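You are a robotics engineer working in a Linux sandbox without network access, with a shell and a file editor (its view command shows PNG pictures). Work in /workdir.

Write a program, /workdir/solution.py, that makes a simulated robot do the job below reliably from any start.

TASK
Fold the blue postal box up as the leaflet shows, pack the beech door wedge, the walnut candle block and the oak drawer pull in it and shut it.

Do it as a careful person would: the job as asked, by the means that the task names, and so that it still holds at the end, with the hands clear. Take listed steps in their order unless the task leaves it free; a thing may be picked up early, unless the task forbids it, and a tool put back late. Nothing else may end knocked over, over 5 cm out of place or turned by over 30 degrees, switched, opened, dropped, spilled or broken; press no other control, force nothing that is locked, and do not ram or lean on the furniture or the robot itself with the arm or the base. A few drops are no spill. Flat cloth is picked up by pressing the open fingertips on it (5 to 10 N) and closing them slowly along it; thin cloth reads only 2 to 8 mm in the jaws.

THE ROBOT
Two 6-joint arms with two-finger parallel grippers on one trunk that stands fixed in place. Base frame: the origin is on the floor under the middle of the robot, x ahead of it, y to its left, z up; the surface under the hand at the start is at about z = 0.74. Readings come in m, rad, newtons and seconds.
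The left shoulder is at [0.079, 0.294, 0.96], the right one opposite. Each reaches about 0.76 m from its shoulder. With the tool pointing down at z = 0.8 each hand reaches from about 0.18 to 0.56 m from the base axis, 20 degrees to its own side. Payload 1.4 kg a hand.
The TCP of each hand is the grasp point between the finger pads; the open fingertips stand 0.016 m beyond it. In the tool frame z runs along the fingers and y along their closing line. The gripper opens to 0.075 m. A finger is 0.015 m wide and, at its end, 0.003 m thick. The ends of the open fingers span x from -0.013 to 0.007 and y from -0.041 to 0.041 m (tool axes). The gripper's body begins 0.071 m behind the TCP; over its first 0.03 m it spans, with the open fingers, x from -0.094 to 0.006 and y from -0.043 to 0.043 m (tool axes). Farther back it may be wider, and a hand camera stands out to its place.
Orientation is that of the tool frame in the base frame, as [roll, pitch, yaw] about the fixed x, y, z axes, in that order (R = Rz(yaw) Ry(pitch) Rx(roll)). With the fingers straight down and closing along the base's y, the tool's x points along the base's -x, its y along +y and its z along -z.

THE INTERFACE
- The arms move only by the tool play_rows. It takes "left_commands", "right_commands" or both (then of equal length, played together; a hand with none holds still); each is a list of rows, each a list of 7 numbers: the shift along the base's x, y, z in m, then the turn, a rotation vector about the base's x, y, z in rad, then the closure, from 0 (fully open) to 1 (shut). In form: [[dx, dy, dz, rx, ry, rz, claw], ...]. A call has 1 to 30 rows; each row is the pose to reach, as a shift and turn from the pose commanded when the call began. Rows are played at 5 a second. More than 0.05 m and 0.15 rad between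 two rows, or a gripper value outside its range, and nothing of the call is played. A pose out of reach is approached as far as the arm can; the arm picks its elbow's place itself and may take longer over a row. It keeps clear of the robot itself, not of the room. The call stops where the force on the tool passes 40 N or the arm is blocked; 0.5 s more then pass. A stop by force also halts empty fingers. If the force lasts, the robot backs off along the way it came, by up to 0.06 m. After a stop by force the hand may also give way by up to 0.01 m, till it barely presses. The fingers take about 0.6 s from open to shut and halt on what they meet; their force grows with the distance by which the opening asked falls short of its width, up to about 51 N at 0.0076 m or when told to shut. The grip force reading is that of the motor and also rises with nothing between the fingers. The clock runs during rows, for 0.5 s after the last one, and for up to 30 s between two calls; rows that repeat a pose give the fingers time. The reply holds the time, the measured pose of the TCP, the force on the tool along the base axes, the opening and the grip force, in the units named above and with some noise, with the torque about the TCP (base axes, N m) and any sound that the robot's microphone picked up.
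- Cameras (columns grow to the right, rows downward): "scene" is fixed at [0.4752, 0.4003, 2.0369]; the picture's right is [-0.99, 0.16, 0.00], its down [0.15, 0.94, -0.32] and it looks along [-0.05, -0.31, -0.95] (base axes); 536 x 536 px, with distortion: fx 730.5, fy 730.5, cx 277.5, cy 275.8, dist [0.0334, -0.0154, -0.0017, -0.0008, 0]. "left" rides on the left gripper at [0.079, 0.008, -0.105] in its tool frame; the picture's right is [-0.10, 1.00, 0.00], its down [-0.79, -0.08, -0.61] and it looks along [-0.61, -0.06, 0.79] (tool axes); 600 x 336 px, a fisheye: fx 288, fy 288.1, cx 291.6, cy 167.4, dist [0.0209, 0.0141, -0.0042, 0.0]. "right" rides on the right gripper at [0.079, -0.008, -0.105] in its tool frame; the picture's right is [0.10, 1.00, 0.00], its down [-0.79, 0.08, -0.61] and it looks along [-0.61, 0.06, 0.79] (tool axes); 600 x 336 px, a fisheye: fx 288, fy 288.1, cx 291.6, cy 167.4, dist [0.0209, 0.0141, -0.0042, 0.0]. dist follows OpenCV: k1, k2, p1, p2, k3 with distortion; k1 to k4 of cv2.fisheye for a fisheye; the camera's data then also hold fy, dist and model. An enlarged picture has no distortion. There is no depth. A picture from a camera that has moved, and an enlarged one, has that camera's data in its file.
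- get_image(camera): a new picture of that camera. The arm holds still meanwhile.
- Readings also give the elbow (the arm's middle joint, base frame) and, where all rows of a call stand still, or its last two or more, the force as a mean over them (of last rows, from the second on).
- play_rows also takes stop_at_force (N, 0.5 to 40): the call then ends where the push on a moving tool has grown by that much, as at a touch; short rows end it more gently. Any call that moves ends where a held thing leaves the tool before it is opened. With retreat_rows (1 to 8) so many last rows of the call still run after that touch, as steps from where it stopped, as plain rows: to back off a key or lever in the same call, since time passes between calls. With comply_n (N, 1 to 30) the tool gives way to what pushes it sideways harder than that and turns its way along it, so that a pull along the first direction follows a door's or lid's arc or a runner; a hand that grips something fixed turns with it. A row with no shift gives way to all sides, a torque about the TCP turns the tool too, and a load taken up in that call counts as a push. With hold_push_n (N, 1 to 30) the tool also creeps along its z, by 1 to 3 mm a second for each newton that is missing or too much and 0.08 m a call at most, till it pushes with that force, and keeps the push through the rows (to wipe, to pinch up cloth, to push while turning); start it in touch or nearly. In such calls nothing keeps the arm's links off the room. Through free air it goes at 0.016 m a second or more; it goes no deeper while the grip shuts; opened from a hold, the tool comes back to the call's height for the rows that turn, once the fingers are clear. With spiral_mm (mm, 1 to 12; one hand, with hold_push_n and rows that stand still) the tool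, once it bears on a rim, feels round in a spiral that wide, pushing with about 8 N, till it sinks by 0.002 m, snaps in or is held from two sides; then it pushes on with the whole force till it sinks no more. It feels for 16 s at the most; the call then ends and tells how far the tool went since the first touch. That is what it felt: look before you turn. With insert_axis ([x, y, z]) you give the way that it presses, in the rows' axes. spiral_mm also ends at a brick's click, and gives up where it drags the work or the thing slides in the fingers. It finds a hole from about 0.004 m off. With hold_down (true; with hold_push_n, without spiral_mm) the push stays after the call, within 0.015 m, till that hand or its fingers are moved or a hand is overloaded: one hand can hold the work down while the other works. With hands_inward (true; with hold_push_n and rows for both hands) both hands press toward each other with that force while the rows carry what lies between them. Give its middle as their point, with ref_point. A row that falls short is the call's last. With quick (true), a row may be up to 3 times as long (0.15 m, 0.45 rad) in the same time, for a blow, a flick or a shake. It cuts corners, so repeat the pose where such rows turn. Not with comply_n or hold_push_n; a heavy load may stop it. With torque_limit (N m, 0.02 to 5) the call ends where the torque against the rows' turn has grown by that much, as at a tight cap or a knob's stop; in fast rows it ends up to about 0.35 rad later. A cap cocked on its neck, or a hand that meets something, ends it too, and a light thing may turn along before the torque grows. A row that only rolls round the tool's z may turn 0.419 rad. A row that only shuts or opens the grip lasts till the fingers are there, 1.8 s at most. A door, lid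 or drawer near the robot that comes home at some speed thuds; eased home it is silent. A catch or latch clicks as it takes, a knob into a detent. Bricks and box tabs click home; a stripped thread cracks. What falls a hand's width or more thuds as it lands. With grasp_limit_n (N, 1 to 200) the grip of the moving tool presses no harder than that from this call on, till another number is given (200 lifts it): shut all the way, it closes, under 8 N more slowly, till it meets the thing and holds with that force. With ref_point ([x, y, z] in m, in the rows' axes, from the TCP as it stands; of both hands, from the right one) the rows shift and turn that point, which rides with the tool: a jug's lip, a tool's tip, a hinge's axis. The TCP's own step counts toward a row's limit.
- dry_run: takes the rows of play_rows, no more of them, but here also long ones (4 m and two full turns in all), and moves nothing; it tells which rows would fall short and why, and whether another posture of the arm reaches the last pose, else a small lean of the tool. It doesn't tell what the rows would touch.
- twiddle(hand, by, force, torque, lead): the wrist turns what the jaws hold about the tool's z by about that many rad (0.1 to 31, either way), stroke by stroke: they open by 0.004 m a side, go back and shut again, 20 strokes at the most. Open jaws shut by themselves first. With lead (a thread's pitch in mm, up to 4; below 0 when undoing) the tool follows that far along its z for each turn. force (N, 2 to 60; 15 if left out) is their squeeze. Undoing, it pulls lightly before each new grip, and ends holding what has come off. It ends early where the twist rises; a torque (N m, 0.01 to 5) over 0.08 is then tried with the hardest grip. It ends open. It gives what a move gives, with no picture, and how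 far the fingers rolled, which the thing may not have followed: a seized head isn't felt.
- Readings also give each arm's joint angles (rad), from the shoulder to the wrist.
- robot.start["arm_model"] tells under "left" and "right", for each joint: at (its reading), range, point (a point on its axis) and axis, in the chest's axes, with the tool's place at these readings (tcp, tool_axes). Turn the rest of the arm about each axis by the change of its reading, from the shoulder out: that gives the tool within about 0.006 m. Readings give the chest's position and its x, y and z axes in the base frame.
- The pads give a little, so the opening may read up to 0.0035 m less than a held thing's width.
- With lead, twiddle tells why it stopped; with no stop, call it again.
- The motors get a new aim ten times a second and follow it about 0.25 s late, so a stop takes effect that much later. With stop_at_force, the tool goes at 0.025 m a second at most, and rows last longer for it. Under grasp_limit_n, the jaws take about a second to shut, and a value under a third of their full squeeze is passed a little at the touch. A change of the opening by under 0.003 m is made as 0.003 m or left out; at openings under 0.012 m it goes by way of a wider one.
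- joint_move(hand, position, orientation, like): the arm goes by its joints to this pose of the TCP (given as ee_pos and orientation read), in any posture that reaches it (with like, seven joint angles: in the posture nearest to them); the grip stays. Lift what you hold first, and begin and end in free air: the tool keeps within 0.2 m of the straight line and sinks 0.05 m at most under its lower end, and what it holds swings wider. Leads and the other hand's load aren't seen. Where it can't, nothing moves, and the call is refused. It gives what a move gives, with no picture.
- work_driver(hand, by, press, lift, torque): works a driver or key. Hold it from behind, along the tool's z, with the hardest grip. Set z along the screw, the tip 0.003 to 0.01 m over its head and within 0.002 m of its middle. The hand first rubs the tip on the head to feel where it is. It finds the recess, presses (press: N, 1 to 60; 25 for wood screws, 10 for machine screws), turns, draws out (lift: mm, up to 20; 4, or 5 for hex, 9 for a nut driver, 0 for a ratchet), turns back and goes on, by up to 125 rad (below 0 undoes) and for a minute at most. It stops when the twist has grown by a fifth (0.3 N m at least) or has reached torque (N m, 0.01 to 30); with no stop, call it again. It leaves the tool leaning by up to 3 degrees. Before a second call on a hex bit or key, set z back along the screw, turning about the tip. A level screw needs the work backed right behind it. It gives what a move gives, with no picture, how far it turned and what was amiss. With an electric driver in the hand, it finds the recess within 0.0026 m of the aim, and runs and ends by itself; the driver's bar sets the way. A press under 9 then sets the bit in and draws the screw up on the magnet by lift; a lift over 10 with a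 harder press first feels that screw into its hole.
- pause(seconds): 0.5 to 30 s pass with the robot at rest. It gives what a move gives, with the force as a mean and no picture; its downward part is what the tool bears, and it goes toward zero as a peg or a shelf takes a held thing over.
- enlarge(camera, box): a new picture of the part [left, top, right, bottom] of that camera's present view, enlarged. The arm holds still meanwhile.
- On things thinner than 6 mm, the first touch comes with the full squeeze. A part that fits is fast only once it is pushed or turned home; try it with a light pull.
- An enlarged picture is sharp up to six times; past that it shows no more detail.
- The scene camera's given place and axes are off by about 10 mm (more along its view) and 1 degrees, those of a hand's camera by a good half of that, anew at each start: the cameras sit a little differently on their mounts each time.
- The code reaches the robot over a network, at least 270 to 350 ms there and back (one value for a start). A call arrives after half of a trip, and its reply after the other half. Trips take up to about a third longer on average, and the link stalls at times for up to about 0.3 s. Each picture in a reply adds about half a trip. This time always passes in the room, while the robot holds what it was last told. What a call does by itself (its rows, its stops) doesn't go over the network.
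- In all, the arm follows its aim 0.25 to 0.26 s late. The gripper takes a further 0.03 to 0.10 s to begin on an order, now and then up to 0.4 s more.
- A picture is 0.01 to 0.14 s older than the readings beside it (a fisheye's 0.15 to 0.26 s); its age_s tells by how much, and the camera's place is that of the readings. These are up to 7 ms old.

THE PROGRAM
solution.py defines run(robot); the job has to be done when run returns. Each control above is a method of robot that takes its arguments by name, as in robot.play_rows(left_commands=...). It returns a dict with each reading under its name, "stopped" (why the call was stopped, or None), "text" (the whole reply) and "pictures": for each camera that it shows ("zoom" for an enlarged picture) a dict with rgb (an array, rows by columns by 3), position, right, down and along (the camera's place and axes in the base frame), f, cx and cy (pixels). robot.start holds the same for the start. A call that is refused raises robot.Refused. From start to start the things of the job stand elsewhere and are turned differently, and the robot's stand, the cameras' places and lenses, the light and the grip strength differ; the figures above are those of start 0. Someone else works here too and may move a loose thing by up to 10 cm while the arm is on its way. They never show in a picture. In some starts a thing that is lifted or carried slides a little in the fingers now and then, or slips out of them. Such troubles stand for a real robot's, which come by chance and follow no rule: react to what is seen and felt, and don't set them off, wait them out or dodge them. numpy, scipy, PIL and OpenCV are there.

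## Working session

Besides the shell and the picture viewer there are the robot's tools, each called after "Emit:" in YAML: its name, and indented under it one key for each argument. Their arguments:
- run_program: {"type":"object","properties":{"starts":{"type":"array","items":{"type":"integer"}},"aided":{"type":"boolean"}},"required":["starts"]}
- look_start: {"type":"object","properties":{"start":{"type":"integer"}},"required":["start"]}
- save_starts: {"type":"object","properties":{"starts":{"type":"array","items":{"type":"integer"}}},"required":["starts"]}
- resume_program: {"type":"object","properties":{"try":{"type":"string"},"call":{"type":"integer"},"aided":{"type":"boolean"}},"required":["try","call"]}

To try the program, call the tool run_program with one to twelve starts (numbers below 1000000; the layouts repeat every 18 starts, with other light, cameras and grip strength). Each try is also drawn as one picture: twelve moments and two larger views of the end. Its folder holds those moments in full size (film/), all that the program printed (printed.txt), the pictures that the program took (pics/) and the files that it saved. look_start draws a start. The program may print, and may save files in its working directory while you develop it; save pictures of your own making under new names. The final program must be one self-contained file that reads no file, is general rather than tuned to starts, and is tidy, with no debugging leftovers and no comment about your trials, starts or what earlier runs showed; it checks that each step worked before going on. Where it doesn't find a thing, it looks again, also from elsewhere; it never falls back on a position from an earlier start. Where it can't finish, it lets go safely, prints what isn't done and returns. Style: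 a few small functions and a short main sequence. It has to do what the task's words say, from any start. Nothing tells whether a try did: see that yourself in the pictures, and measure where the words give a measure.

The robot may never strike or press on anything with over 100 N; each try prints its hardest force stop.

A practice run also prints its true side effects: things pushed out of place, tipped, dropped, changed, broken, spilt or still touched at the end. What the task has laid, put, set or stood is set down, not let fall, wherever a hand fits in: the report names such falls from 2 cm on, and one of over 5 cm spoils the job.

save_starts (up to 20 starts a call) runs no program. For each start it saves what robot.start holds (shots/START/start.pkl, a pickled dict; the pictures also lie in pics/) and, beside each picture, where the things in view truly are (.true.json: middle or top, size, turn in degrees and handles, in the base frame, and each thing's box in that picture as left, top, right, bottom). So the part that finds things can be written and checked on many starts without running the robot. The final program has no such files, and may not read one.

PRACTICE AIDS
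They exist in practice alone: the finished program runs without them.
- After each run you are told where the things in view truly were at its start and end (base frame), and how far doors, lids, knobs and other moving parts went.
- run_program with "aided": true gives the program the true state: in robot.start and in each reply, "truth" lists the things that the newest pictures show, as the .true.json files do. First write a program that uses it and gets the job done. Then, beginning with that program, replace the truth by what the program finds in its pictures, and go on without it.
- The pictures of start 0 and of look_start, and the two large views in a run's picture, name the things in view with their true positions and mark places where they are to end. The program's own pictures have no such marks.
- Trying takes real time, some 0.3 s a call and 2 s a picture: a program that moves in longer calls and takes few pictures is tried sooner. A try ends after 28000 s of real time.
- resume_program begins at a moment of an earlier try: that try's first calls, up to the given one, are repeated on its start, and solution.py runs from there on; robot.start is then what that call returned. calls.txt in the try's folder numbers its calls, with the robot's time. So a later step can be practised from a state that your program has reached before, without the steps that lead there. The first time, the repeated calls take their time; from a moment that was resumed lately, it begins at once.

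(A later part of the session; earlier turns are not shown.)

View /tmp/c.png

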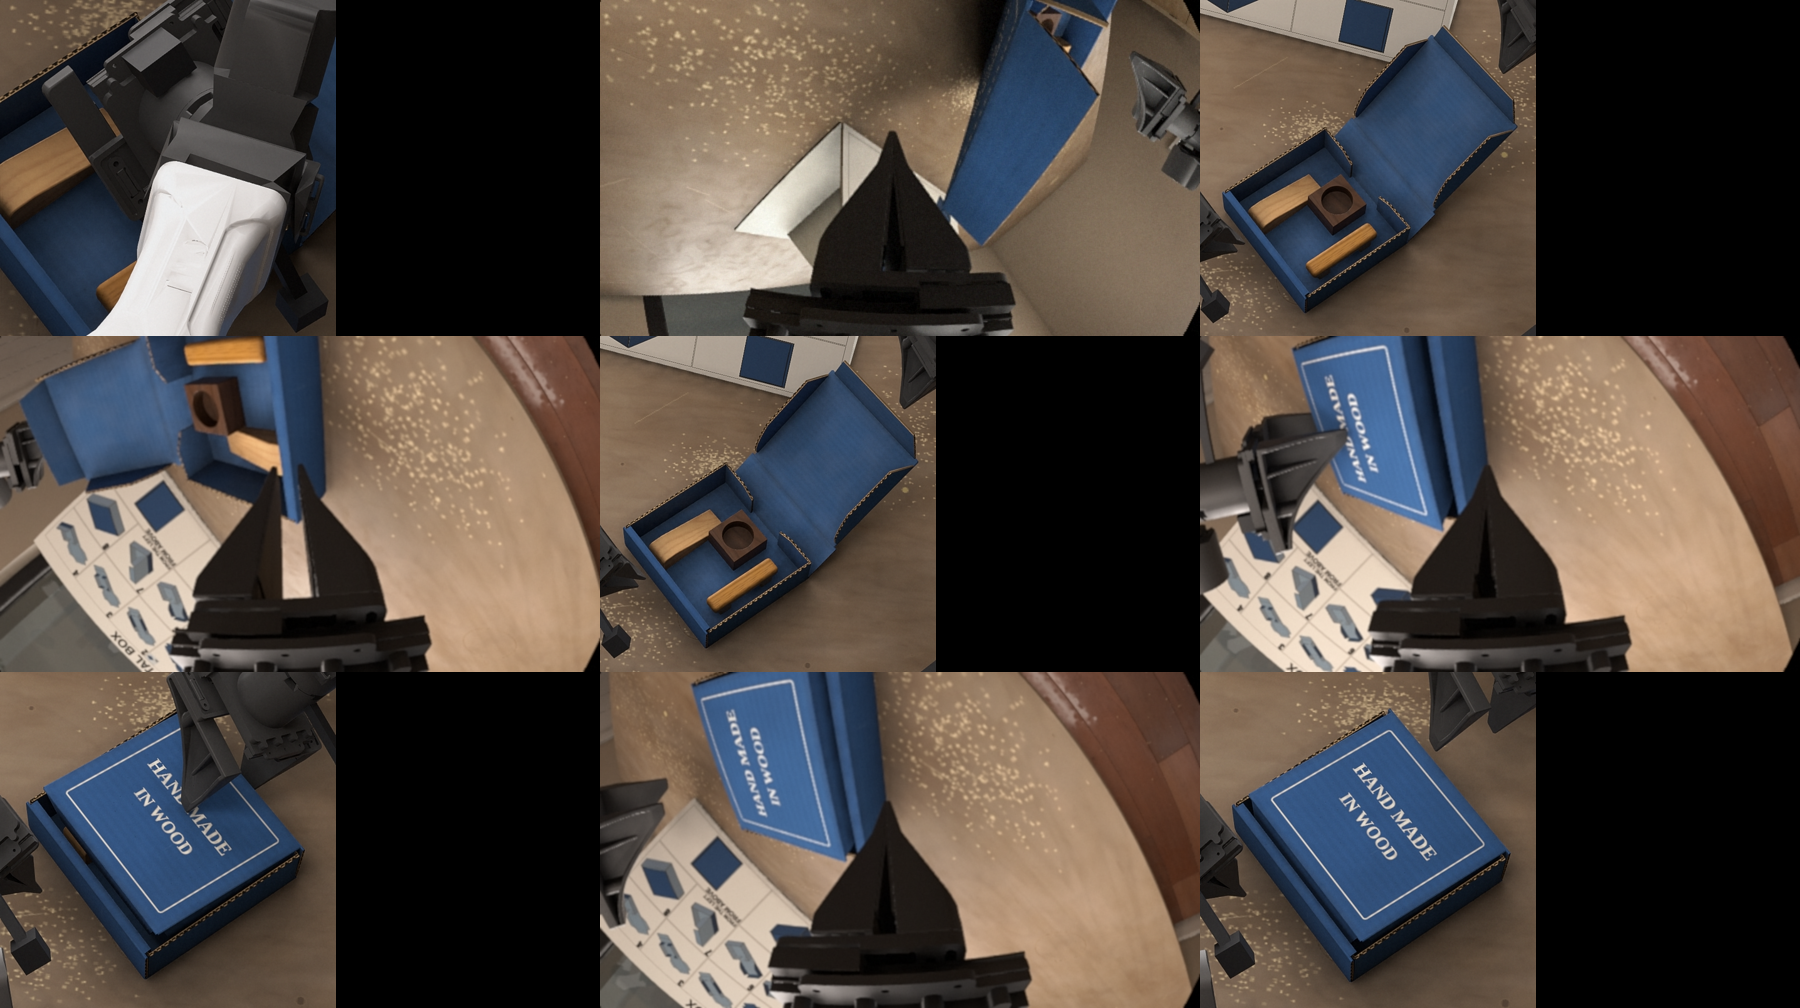

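```bash
cd /workdir; cmp solution.py /tmp/solution_086.py && echo same; wc -l solution.py src/*.py; cat src/l_pack.py src/m_*.py src/n_main.py
```

```text
same
  2523 solution.py
   105 src/a_base.py
   148 src/b_arm.py
    73 src/c_cam.py
   112 src/d_box.py
   159 src/dev.py
   321 src/e_see.py
   165 src/f_move.py
    62 src/g_shape.py
   190 src/h_plan.py
   234 src/i_bench.py
   119 src/j_setup.py
   465 src/k_fold.py
   278 src/l_pack.py
   220 src/m_lid.py
    42 src/n_main.py
  5216 total


# ---------------------------------------------------------------- packing

GRIP_AT = {"beech": (-0.015, -0.032, 0.005), "walnut": (0, 0.012, -0.012), "oak": (0, 0.028, -0.028)}
# Where a leaning fingertip may press on an item: along it, how far beyond its middle as the finger points, and how high.
TOPS = {"beech": [(-0.03, 0.004, 0.026), (0, 0.004, 0.019), (0.03, 0.004, 0.011)], "walnut": [(0, 0.031, 0.028), (0, 0.026, 0.028)],
        "oak": [(0, 0.007, 0.028), (0.02, 0.007, 0.028), (-0.02, 0.007, 0.028)]}
SLOTS = {"oak": (-0.051, -0.002), "beech": (0.044, -0.002), "walnut": (-0.006, 0.035)}      # in the box, or mirrored
ROOM = np.array([[-0.07, -0.062], [0.07, 0.074]])       # the part of the floor that the wings and the flap leave free
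Carry = namedtuple("Carry", "room arm grip mirror slot")
Draw = namedtuple("Draw", "merit arm down width press shift swept")


def item_turns(name):
    return np.arange(0, 2 * np.pi, np.pi / 2 if name == "walnut" else np.pi)


def item_grips(name):
    """Poses of the fingertips in an item's frame, and what speaks against each."""
    grips, costs = [], []
    for yaw, along, pitch, roll in product(item_turns(name), GRIP_AT[name], rad(np.arange(-50, 51, 10)), rad([0, 10, -10])):
        R = about(2, yaw) @ about(0, roll) @ about(1, pitch) @ upright(0.0)
        at = along * (heading(yaw) if name == "walnut" else X) + R[:, 2] * [0.012, 0.012, 0]
        grips.append(pose(R, at + (0.004 + corner_drop(R) + 0.02 * abs(roll)) * Z))
        costs.append(0.006 * pitch ** 2 + 0.03 * abs(roll) + 0.1 * abs(along - GRIP_AT[name][0]))
    return np.array(grips), np.array(costs)


def jaws_for(bench, name):
    """The opening with which the fingers go down beside an item: narrower in the box."""
    return min(SIZES[name][1] + (0.012 if in_box(bench, bench.items[name]) else 0.026), JAW)


def in_box(bench, T):
    return (np.abs(apply(inv(bench.box.T), T[:3, 3])[:2]) < 0.085).all()


def best_carry(bench, name, box):
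    """The arm, the grip and the item's place in a box that leave the most room."""
    T, (grips, costs) = bench.items[name], item_grips(name)
    contents = [grown(item_block(other, box.T @ at), -0.006) for other, at in bench.packed.items()]
    things, panels, best = bench.things(name) + contents, box.blocks(), Carry(-1, None, None, None, None)
    for arm in bench.hands.arms:
        def room(poses, width):
            return elbow_room(arm, np.array(poses), width, 0 * Z, things, panels)[3].min(0)
        picking = np.minimum(room([raised(T @ grips, height) for height in (0, 0.05, 0.08)], jaws_for(bench, name)), 0.01)
        able = np.argsort(costs - picking)[:120]
        for mirror, yaw in product(bench.mirrors, item_turns(name)):
            slot = pose(about(2, yaw + np.pi / 2), [mirror * SLOTS[name][0], SLOTS[name][1], CARD])
            down = box.T @ slot @ grips[able]
            score = np.minimum(picking[able], room([down, raised(down, 0.07)], SIZES[name][1] + 0.008)) - costs[able]
            if score.max() > best.room:
                best = Carry(score.max(), arm, grips[able[score.argmax()]], mirror, slot)
    return best


def same_place(A, B):
    return np.abs(place_of(inv(A) @ B) * [1, 1, 0.05]).max() < 0.008


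def refit(bench, name, arm=None):
    """Finds an item more exactly near its known place, also as a hand sees it; tells whether it is there."""
    known = bench.items[name]
    views = [bench.hand_view(arm)] if arm else []
    views.append(bench.scene_view(apply(known, 2 * item_corners(name))))
    views = [past_walls(view, bench.box, known[:3, 3]) for view in views]
    T, matches = fit_item(views, name, place_of(known), [0.024, 0.024, 0.3], trust=0.3)
    if max(matches) < 0.6 and not in_box(bench, known):         # it may have been moved along its own length
        others = [item_block(*item) for item in bench.items.items() if item[0] != name] + bench.contents()
        farther = fit_item(views, name, place_of(known), [0.084, 0.084, 0.3], others)
        if max(farther[1]) > max(max(matches) + 0.25, 0.65):
            T, matches = farther
    log("refit", name, (place_of(T) - place_of(bench.items[name])) * [1e3, 1e3, 57], np.round(matches, 2))
    found = max(matches) > (0.35 if same_place(known, T) else 0.48)
    if found:
        bench.items[name] = raised(T, CARD * in_box(bench, T))
    return found


def lies_in_box(bench, name, view):
    """Looks for an item all over the box's floor."""
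    box = bench.box
    close = past_walls(closer(bench, view, apply(box.T, box.corners(["floor", "side+", "side-"]))), box, box.T[:3, 3])
    T, (match,) = fit_item([close], name, place_of(box.T), [0.078, 0.078, np.pi], bench.contents())
    log("in box", name, match)
    if match > 0.55 and in_box(bench, T):
        bench.items[name] = raised(T, CARD)
    return name in bench.items


def lookouts(bench):
    """Views of the table, one after the other: the scene camera's, then those of the hands from above."""
    bench.stand_by()
    bench.look()
    yield bench.scene_view()
    for arm, yaw in product(bench.hands.arms, (np.pi, 0.0)):
        T = pose(leaning(yaw, np.pi, 0.4), [0.48, 0.5 * arm.foot[1], TABLE + 0.22])
        bench.travel({arm: T, bench.hands.other(arm): standby(bench.hands.other(arm))})
        yield bench.hand_view(arm)


def find_item(bench, name, arm):
    """Looks for an item where it was, and else in the box and over the whole table."""
    if name in bench.items and refit(bench, name, arm):
        return
    bench.items.pop(name, None)
    if not any(lies_in_box(bench, name, view) or spot(bench, name, view) for view in lookouts(bench)):
        raise Failed(f"the {name} piece isn't to be seen")


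def still_there(bench, name, arm):
    """Whether a close look shows an item just about where it was thought to be."""
    before = bench.items[name]
    return refit(bench, name, arm) and same_place(before, bench.items[name])


def holds_item(arm):
    return arm.width > 0.012


def pick_up(bench, name, carry):
    """Takes an item from where a close look shows it; tells whether the hand has it."""
    hands, arm, before = bench.hands, carry.arm, bench.items[name]
    bench.travel({arm: raised(before @ carry.grip, 0.06), hands.other(arm): standby(hands.other(arm))}, {arm: jaws_for(bench, name)})
    if not in_box(bench, before) and not still_there(bench, name, arm):     # in the box it may lean on a wall and look unlike itself
        return False
    T = bench.items[name] @ carry.grip
    hands.line(arm, [raised(T, 0.035), raised(T, 0.01), T], 0.07)
    hands.grip(arm, 0, grasp_limit_n=35)
    hands.line(arm, [raised(T, 0.08)], 0.1)
    log("  held", arm.width * 1e3)
    return holds_item(arm)


def set_down(bench, arm, T):
    """Lowers what the hand holds till it stands, and lets go."""
    hands = bench.hands
    hands.line(arm, [raised(T, 0.034)], 0.08)
    hands.settle(arm, raised(T, 0.034), 0.0015, 2)
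    hands.line(arm, [raised(T, 0.004), raised(T, -0.004)], 0.05)
    hands.grip(arm, arm.width + 0.011, grasp_limit_n=200)
    hands.line(arm, [raised(T, 0.07)], 0.1)


def put_in(bench, name, carry):
    """Carries the item in the hand to its place in the box."""
    arm, came_from = carry.arm, bench.items.pop(name)
    ends = np.outer([-1, 1], X) * (SIZES[name][0] / 2 - 0.015) + 0.014 * Z
    arm.load = np.c_[apply(inv(carry.grip), np.linspace(*ends, 4)), np.full(4, 0.02)]
    try:
        bench.travel({arm: raised(bench.box.T @ carry.slot @ carry.grip, 0.07)})
        if bench.look(arm) > 0.03:
            raise Failed("the box has been moved")
        if holds_item(arm):
            set_down(bench, arm, bench.box.T @ carry.slot @ carry.grip)
            bench.items[name], bench.mirrors = bench.box.T @ carry.slot, [carry.mirror]
    except Failed:
        bench.travel({arm: raised(came_from @ carry.grip, 0.08)})
        set_down(bench, arm, came_from @ carry.grip)
        raise
    finally:
        arm.load = Arm.load


def shifts_nearer(bench, name):
    """The ways along which an item may be slid toward the robot, and what speaks against each."""
    T = bench.items[name]
    shifts = np.array([far * heading(way) for far in (0.05, 0.1, 0.15, 0.2) for way in rad(np.arange(90, 271, 15))])
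    ways = apply(T, item_corners(name)) + np.multiply.outer(np.linspace(0, 1, 7), shifts)[:, :, None]
    clear = gaps((ways, 0), bench.things(name)).min(-1)
    free = (clear >= np.minimum(clear[0], np.linspace(0, 0.03, 7)[:, None]) - 0.001).all(0) & (inside(bench.table, ways[-1]).min(-1) > 0)
    far = np.min([np.linalg.norm((T[:3, 3] + shifts - arm.foot)[:, :2], axis=1) for arm in bench.hands.arms], 0)
    return shifts[free], (0.15 * np.maximum(far - 0.5, 0) + 0.015 * np.linalg.norm(shifts, axis=1))[free]


def skew_grips(name, T):
    """Poses of jaws that may stand askew and turn an item as they shut, and what speaks against each."""
    grips, costs = item_grips(name)
    skews = np.array([0, 0.25, -0.25] + [0.5, -0.5] * (name != "walnut"))
    return (np.vstack([T @ pose(about(2, skew) @ grips[:, :3, :3], grips[:, :3, 3]) for skew in skews]),
            np.add.outer(0.02 * skews ** 2, costs).ravel())


def top_presses(name, T):
    """Poses of shut jaws whose lowest corner bears on an item, and what speaks against each."""
    R = leaning(*rad(list(product(range(0, 360, 20), range(120, 241, 15), (20, 35, 45, 52, 58, 63, 68)))).T)
    along, beyond, height = np.array(TOPS[name]).T[..., None, None]
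    corner = 0.006 * np.tanh(8 * R[:, 2, :1]) * R[:, :, 0]
    poses = pose(R, T[:3, 3] + along * T[:3, 0] + beyond * heading(azimuth(R[:, :, 2])) + height * Z + corner).reshape(-1, 4, 4)
    return poses, 0.005 * poses[:, 2, 2] + 0.1 * (poses[:, 2, 3] - TABLE)


def draws(bench, name):
    """For each way nearer, the best grip and the best press with which each hand can slide an item along it."""
    T, things, stages = bench.items[name], bench.things(name), np.linspace(0, 1, 6)
    for (poses_on, width, press), arm in product(((skew_grips, JAW, 0), (top_presses, 0, 5)), bench.hands.arms):
        downs, costs = poses_on(name, T)
        start = np.minimum(elbow_room(arm, np.stack([raised(downs, 0.04), downs]), width, -press * Z, things, [])[3].min(0), 0.01)
        able = np.argsort(costs - start + 0.002 * bench.rng.random(len(costs)))[:24]
        for shift, cost in zip(*shifts_nearer(bench, name)) if start.max() > -0.005 else ():
            way = pose(p=np.outer(stages, shift))
            _, middles, radii, rooms = elbow_room(arm, way[:, None] @ downs[able], width, -press * Z, things, [])
            rooms = np.minimum(rooms.min(0), start[able])
            k, item = (rooms - costs[able]).argmax(), apply(way @ T, item_corners(name)).reshape(-1, 3)
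            topples = name != "walnut" and abs(unit(shift) @ T[:3, 1]) > 0.58
            swept = np.vstack([middles[:, :, k].reshape(-1, 3), item]), np.r_[np.tile(radii, 2 * len(stages)), np.full(len(item), 0.01)]
            if rooms[k] > -0.005:
                merit = rooms[k] - costs[able[k]] - cost - (0.012 + 0.05 * topples) * (press > 0)
                yield Draw(merit, arm, downs[able[k]], width, press, shift, swept)


def plan_draw(bench, name):
    """The best way to slide an item nearer, and by what stops the box has to go aside first if it is in the way."""
    places, costs, routes = bench.places()
    few, panels, best = np.argsort(costs)[:600:6], Box(np.eye(4), bench.box.angles).blocks(), (-1, None, [])
    for draw in sorted(draws(bench, name), key=lambda draw: -draw.merit)[:40]:
        if gaps(draw.swept, bench.box.blocks()).min() > 0.012:
            best = max(best, (draw.merit, draw, []), key=lambda option: option[0])
        elif draw.merit - 0.006 > best[0]:
            clear = few[gaps((apply(inv(places[few]), draw.swept[0]), draw.swept[1]), panels).min(-1) > 0.025]
            best = max([best] + [(draw.merit - 0.006 - costs[k], draw, routes[k]) for k in clear[:1]], key=lambda option: option[0])
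    if best[1] is None:
        raise Failed(f"the {name} piece is out of reach")
    log("draw", name, best[0], best[1].merit, best[1].shift, np.round(best[1].down[:3, 2], 2), "press", best[1].press, "slide", len(best[2]))
    return best[1:]


def draw_near(bench, name):
    """Slides an item that lies too far off nearer: in the jaws, or else under a fingertip."""
    hands, before = bench.hands, bench.items[name]
    (_, arm, down, width, press, shift, _), aside = plan_draw(bench, name)
    if aside:
        return slide_along(bench, aside)
    bench.travel({arm: raised(down, 0.04), hands.other(arm): standby(hands.other(arm))}, {arm: width})
    if still_there(bench, name, arm):
        down = bench.items[name] @ inv(before) @ down
        hands.line(arm, [raised(down, 0.006), down, down, down], 0.06, push=np.outer([0, 0.2, 0.8, 1], -press * Z))
        if width:
            hands.grip(arm, 0, grasp_limit_n=25)
        hands.line(arm, [down, pose(p=shift) @ down], 0.06, push=press * (0.4 * unit(shift) - Z))
        if width:
            hands.grip(arm, arm.width + 0.02, grasp_limit_n=200)
        hands.line(arm, [arm.tip(), raised(arm.tip(), 0.06)], 0.1)
        bench.items[name] = pose(p=shift) @ bench.items[name]
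    bench.stand_by()
    bench.look()
    spot_again(bench, name)


def make_reachable(bench, name, room):
    """Slides the box to where a hand can take an item to it, or else draws the item nearer."""
    places, costs, routes = bench.places()
    for k in np.argsort(costs + 0.004 * bench.rng.random(len(costs)))[:200:8]:
        if best_carry(bench, name, Box(places[k], bench.box.angles)).room > max(room + 0.003, -0.002):
            return slide_along(bench, routes[k])
    draw_near(bench, name)


def pack(name, bench):
    """Puts an item in the box; if it slips on the way or comes to lie badly, it is taken anew."""
    arm = None
    for _ in range(12):
        find_item(bench, name, arm)
        T = inv(bench.box.T) @ bench.items[name]
        corners = apply(T, item_corners(name))[:, :2]
        if (corners > ROOM[0]).all() and (corners < ROOM[1]).all():
            bench.packed[name] = T
            del bench.items[name]
            return
        carry = best_carry(bench, name, bench.box)
        log("carry", name, carry.room, carry.arm.side, carry.mirror, np.round(carry.grip[:3, 3] * 1e3), np.round(carry.grip[:3, 2], 2))
        arm = carry.arm if carry.room > -0.005 else None
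        if arm is None:
            make_reachable(bench, name, carry.room)
        elif pick_up(bench, name, carry):
            put_in(bench, name, carry)
    raise Failed(f"the {name} piece doesn't get into the box")


# ---------------------------------------------------------------- the back wall and the lid

SHUT = {"back": rad(88), "lid": rad(93), "flap": rad(86), "wing+": rad(92), "wing-": rad(92)}
SPRUNG = [{"back": a, "lid": b, "flap": rad(58)} for a in rad(np.arange(36, 68, 2)) for b in rad(np.arange(0, 66, 3))]


def lid_height(box):
    """How far the lid's end stands over the table."""
    return box.crease("flap")[2, 3]


class Closer:
    """The hand that takes the lid over, leaning back; places are those of its front finger, from the back wall's crease."""

    def __init__(self, yaw, pitch, along):
        self.R, self.along, self.cost = leaning(yaw, 0, rad(31)) @ about(1, pitch), along, abs(pitch) / 150 + abs(along) / 30

    def stroke(self, box, points, widths=0, pushes=(0, 0, 0)):
        return stroke(box.crease("back"), self.R, np.array(points) + self.along * Y + corner_drop(self.R) * Z, widths, pushes, 0.07, -X)

    def lifting(self, box, angles, width, back=0, pull=0):
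        """The jaws stand astride the flap and take the lid's end up."""
        angles, back = np.broadcast_arrays(np.atleast_1d(angles), back)
        R = about(1, -0.6 * angles) @ self.R
        points = arc(0.204, angles, self.along) - R[:, :, 2] * (0.018 + back[:, None])
        return stroke(box.crease("back"), R, points, width, arc(pull, angles + 0.6), 0.08)

    def entering(self, box):
        """Comes down over the flap's edge, and goes on along the flap."""
        R = about(1, -0.6 * box.angles["back"]) @ self.R
        edge = apply(inv(box.crease("back")) @ box.crease("flap"), arc(depth("flap"), box.angles["flap"], self.along))
        return chain(stroke(box.crease("back"), R, edge - np.outer([0.028, 0], R[:, 2]), 0.036),
                     self.lifting(box, box.angles["back"], 0.036))

    def freeing(self, box):
        return self.lifting(box, rad(32), 0.036, [0, 0, 0, 0.045])

    def raising(self, box):
        """From under the lid's end to the back wall, which it pushes upright."""
        low = np.clip(1e3 * lid_height(box) - 16, 30, 70)
        points = np.array([[235, 0, low + 5], [200, 0, low], [175, 0, low + 15], [150, 0, 110], [95, 0, 150], [45, 0, 150],
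                           [20, 0, 100], [3, 0, 45], [3, 0, 45]]) / 1e3
        return self.stroke(box, points, 0, np.outer([0, 0, 1, 1, 1, 1.5, 2.5, 4, 4], -X))

    def leaving(self, box):
        return self.stroke(box, np.array([[30, 0, 70], [80, 0, 120], [150, 0, 140], [175, 0, 165]]) / 1e3)

    def pushing(self, box, angles, offset=0):
        """Behind the lid, with the back wall and the lid together bent so far."""
        angles = np.atleast_1d(angles)
        r = np.interp(angles, rad([45, 75, 100, 135, 145, 180]), [0.158, 0.138, 0.135, 0.074, 0.061, 0.058])
        points = arc(0.051, np.minimum(angles, np.pi / 2)) + arc(r, angles) + arc(0.004, angles - np.pi / 2)
        return self.stroke(box, points - np.outer(np.interp(angles, rad([45, 75]), [0.018, 0]), Z) + offset,
                           np.interp(angles, rad([100, 135]), [0, 0.073]),
                           arc(np.interp(angles, rad([110, 135]), [1.5, 0]), angles + np.pi / 2))

    def on_lid(self, box, x, z, pushes=(0, 0, 0)):
        """The front finger is on the lid, and the other one behind the back wall."""
        return self.stroke(box, [x, 0, z], 0.073, pushes)


CLOSERS = [Closer(*how) for how in product((np.pi / 2, -np.pi / 2), rad([0, 15, -15, 30, -30]), (0, 0.03, -0.03))]


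def back_task(box):
    holds = presses([[u, v, CARD] for v in (0.02, -0.01) for u in (0, 0.025, -0.025)])
    return Task([Work([c.entering(box), c.lifting(box, rad([35, 68]), 0.02), c.freeing(box),
                       c.raising(box), c.leaving(box)], holds, -HOLD * Z, c.cost, c) for c in CLOSERS],
                family("back"), [{"back": a} for a in rad([30, 60, 90])], 0.003)


def break_back(bench, arm, closer):
    """Takes the lid's end up by the flap, so that it stays off the table."""
    box, start = bench.box, bench.box.angles["back"]
    bench.do(arm, closer.entering(box), hold=HOLD)
    bench.expect("back", rad(24), rad(-2), rad(50))
    bench.hands.grip(arm, 0)
    bench.do(arm, closer.lifting(box, np.linspace(start, rad(68), 8)[1:], 0, pull=2), hold=HOLD)
    bench.hands.wait(3)
    bench.do(arm, closer.lifting(box, rad([60, 50, 40, 32]), 0), hold=HOLD)
    bench.do(arm, closer.freeing(box), hold=HOLD)
    bench.look(arm)


def raise_back(bench):
    """Pushes the back wall upright, and lets it come back to where it rests."""
    if bench.box.angles["back"] < rad(15) and bench.retries % 2 == 0:       # an ear that stands out would block the wall
        fold_each(bench, [name for name in ("back ear+", "back ear-") if bench.box.angles[name] < rad(79)], ear_task, fold_ear)
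    if bench.box.angles["back"] < rad(15) and bench.box.angles["flap"] < rad(30):
        nip_up(bench, bench.plan(nip_task(bench.box, "flap")))
    plan = bench.plan(back_task(bench.box))
    arm, closer = plan.arm, plan.work.how
    bench.begin(plan)
    if bench.box.angles["back"] < rad(15):
        break_back(bench, arm, closer)
    if lid_height(bench.box) > 0.05:
        bench.do(arm, closer.raising(bench.box), hold=HOLD)
        bench.expect("back", rad(40), rad(10), rad(60))
        bench.hands.wait(2)
        bench.do(arm, closer.leaving(bench.box), hold=HOLD)
    bench.end(plan)
    if bench.box.angles["back"] < rad(28):
        raise Failed("the back wall doesn't stay up")


class Tucker:
    """The hand that leans out over the front wall; places are those of its upper finger, from that wall's crease."""

    def __init__(self, R, along):
        self.leant, self.steep, self.along = R, about(1, rad(22) - np.arctan2(-R[0, 2], -R[2, 2])) @ R, along

    def stroke(self, box, x, z, width=0, push=0, aside=0, steep=True):
        R = self.steep if steep else self.leant
        return stroke(box.crease("front"), R, np.array([x, self.along + aside, z]) + corner_drop(R) * Z, width, -push * X, 0.08, -X)

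    def holding(self, box):
        """The jaws' ends stand astride the wall's top corner."""
        return self.stroke(box, -0.0042, 0.0535, 0.01, steep=False)

    def leaving(self, box):
        way = [self.stroke(box, x, z, 0.02, steep=False) for x, z in ((-0.005, 0.068), (0.008, 0.077), (0.035, 0.077))]
        return chain(*way, self.stroke(box, 0.045, 0.07))

    def retreating(self, box):
        return chain(self.stroke(box, 0.005, 0.075), self.stroke(box, 0.05, 0.1))


def shut_task(box):
    tuckers = [Tucker(leaning(yaw, 0, lean) @ about(1, pitch), along) for along, lean, pitch, yaw
               in product((0, 0.025, -0.025), rad([42, 35]), rad([0, 15, -15, 30, -30]), rad([90, -90]))]
    holds = np.array([tucker.holding(box).poses[0] for tucker in tuckers])
    later = np.array([chain(tucker.leaving(box), tucker.retreating(box)).poses for tucker in tuckers])
    return Task([Work([c.pushing(box, box.angles["back"] + box.angles["lid"], [0.04, 0, 0]),
                       c.pushing(box, rad([75, 100, 120, 135, 156, 180]))], holds, -HOLD * Z, c.cost, c, later) for c in CLOSERS],
                family("back"), [{"back": a, "lid": b} for a, b in rad([[60, 0], [90, 0], [90, 22], [90, 45]])], 0.003)


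def hold_front(bench, arm, hold):
    """Sets a hand on the front wall, where its own camera shows that wall, and feels that it bears on it."""
    box = bench.box
    bench.look(arm)
    seen, bench.box = bench.box, box
    for inward in (0, 0.003, 0.006):
        bench.press(arm, seen.T @ pose(p=inward * Y) @ hold)
        if bench.place(arm, "front", -1)[2] > 0.04:
            return
        bench.hands.withdraw(arm, HOVER)
    raise Failed("the hand misses the front wall")


def lower_lid(bench, arm, closer):
    """Takes the lid over till the flap hangs just before the front wall; gives how much higher the hand has to aim."""
    box, offset = bench.box, np.zeros(3)
    for angles in np.array_split(np.linspace(box.angles["back"] + box.angles["lid"], rad(135), 10), 4):
        bench.do(arm, closer.pushing(box, angles), hold=HOLD)
    for point in np.array([[-47, 0, 96], [-48, 0, 86], [-52, 0, 83]]) / 1e3:
        bench.do(arm, closer.on_lid(box, *(point + offset)[::2]), hold=HOLD)
        offset += 0.7 * (point - bench.place(arm, "back", -1)) * [1, 0, 1]
        if offset[2] < -0.028:
            raise Failed("the lid doesn't go down")
    return offset[2]


def tuck_flap(bench, arm, closer, tucker, offset):
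    """One hand pushes the flap in behind the front wall, then the other one presses the lid down; tells whether it gave way."""
    box, other = bench.box, bench.hands.other(arm)
    for x, push in ((0.024, 0), (0.008, 2), (-0.005, 3), (-0.013, 3.5), (-0.015, 4)):
        bench.do_both({other: tucker.stroke(box, x, 0.068, 0, push), arm: closer.on_lid(box, -0.061, 0.079 + offset, -X)})
        offset += 0.6 * (0.079 - bench.place(arm, "back", -1)[2])
    for z, press, aside in ((0.073, 1, 0.006), (0.066, 4, -0.006), (0.063, 7, 0.006), (0.063, 10, 0)):
        bench.do_both({other: tucker.stroke(box, -0.015, 0.064, 0, 4, aside), arm: closer.on_lid(box, -0.061, z + offset, -X - press * Z)})
    down = bench.place(arm, "back", -1)[2] < 0.069
    if not down:
        bench.do(arm, closer.on_lid(box, -0.061, 0.085))
    bench.do(other, tucker.retreating(box))
    return down


def take_lid_over(bench, plan):
    """Lowers the lid, tucks its flap in and presses it home."""
    arm, closer, other = plan.arm, plan.work.how, bench.hands.other(plan.arm)
    hold = inv(bench.box.crease("front")) @ plan.hold
    tucker = Tucker(hold[:3, :3], hold[1, 3])
    bench.approach(plan, 0.01)
    hold_front(bench, other, plan.hold)
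    offset = lower_lid(bench, arm, closer)
    bench.hands.grip(other, 0.02)
    bench.do(other, tucker.leaving(bench.box))
    if other.width > 0.005:
        raise Failed("the hand has caught the front wall")
    for _ in range(3):
        if tuck_flap(bench, arm, closer, tucker, offset):
            bench.do(arm, closer.on_lid(bench.box, -0.059, 0.054, -14 * Z))
            bench.box, bench.guesses = bench.box.folded(SHUT), [SHUT, SHUT | {"flap": rad(26)}]
            bench.look(other)
            if bench.box.angles["flap"] > rad(60):
                break
            bench.do(arm, closer.on_lid(bench.box, -0.061, 0.082))
        bench.do(other, tucker.stroke(bench.box, 0.05, 0.07))
    bench.hands.wait(4)
    bench.do(arm, chain(closer.on_lid(bench.box, -0.055, 0.065), closer.on_lid(bench.box, -0.02, 0.13)))


def is_shut(box):
    return box.angles["back"] + box.angles["lid"] > rad(172)


def shut_lid(bench):
    if is_shut(bench.box):
        return
    plan = bench.plan(shut_task(bench.box))
    try:
        take_lid_over(bench, plan)
    finally:
        bench.guesses = [SHUT] + SPRUNG
    bench.look(bench.hands.other(plan.arm))
    if not is_shut(bench.box):
        raise Failed("the lid doesn't stay shut")


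# ---------------------------------------------------------------- the job

STEPS = [("finding the things", calibrate),
         ("folding the side walls up", lambda bench: fold_each(bench, ["side+", "side-"], nip_task, nip_up)),
         ("folding the ears in", lambda bench: fold_each(bench, [name for name in NAMES if "ear" in name], ear_task, fold_ear)),
         ("folding the front wall up", raise_front),
         ("rolling the inner wall in", roll_front),
         ("folding the wings and the flap up", lambda bench: fold_each(bench, ["wing+", "wing-", "flap"], nip_task, nip_up)),
         ("folding the back wall up", raise_back),
         ("packing the drawer pull", partial(pack, "oak")),
         ("packing the door wedge", partial(pack, "beech")),
         ("packing the candle block", partial(pack, "walnut")),
         ("shutting the lid", shut_lid)]
NO_FIT = ValueError, IndexError      # from a search or a fit that has nothing to go on


def attempt(bench, step, tries=14, patience=900):
    """Does a step; where it goes wrong, lets go, looks again and starts it over. Tells whether it got done."""
    until = bench.hands.time + patience
    for bench.retries in range(tries):
        if bench.hands.time > until:
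            break
        try:
            if bench.retries:
                bench.let_go()
            if bench.retries and step is not calibrate:
                bench.look()
            step(bench)
            return True
        except (Failed, bench.hands.robot.Refused, *NO_FIT) as trouble:
            print(trouble)
    return False


def run(robot):
    bench = Bench(robot)
    left = list(dropwhile(lambda step: attempt(bench, step[1]), STEPS))
    with suppress(Failed, robot.Refused, *NO_FIT):
        bench.let_go()
    print("Not done: " + ", ".join(what for what, _ in left) if left else "The box is folded, packed and shut.")
```

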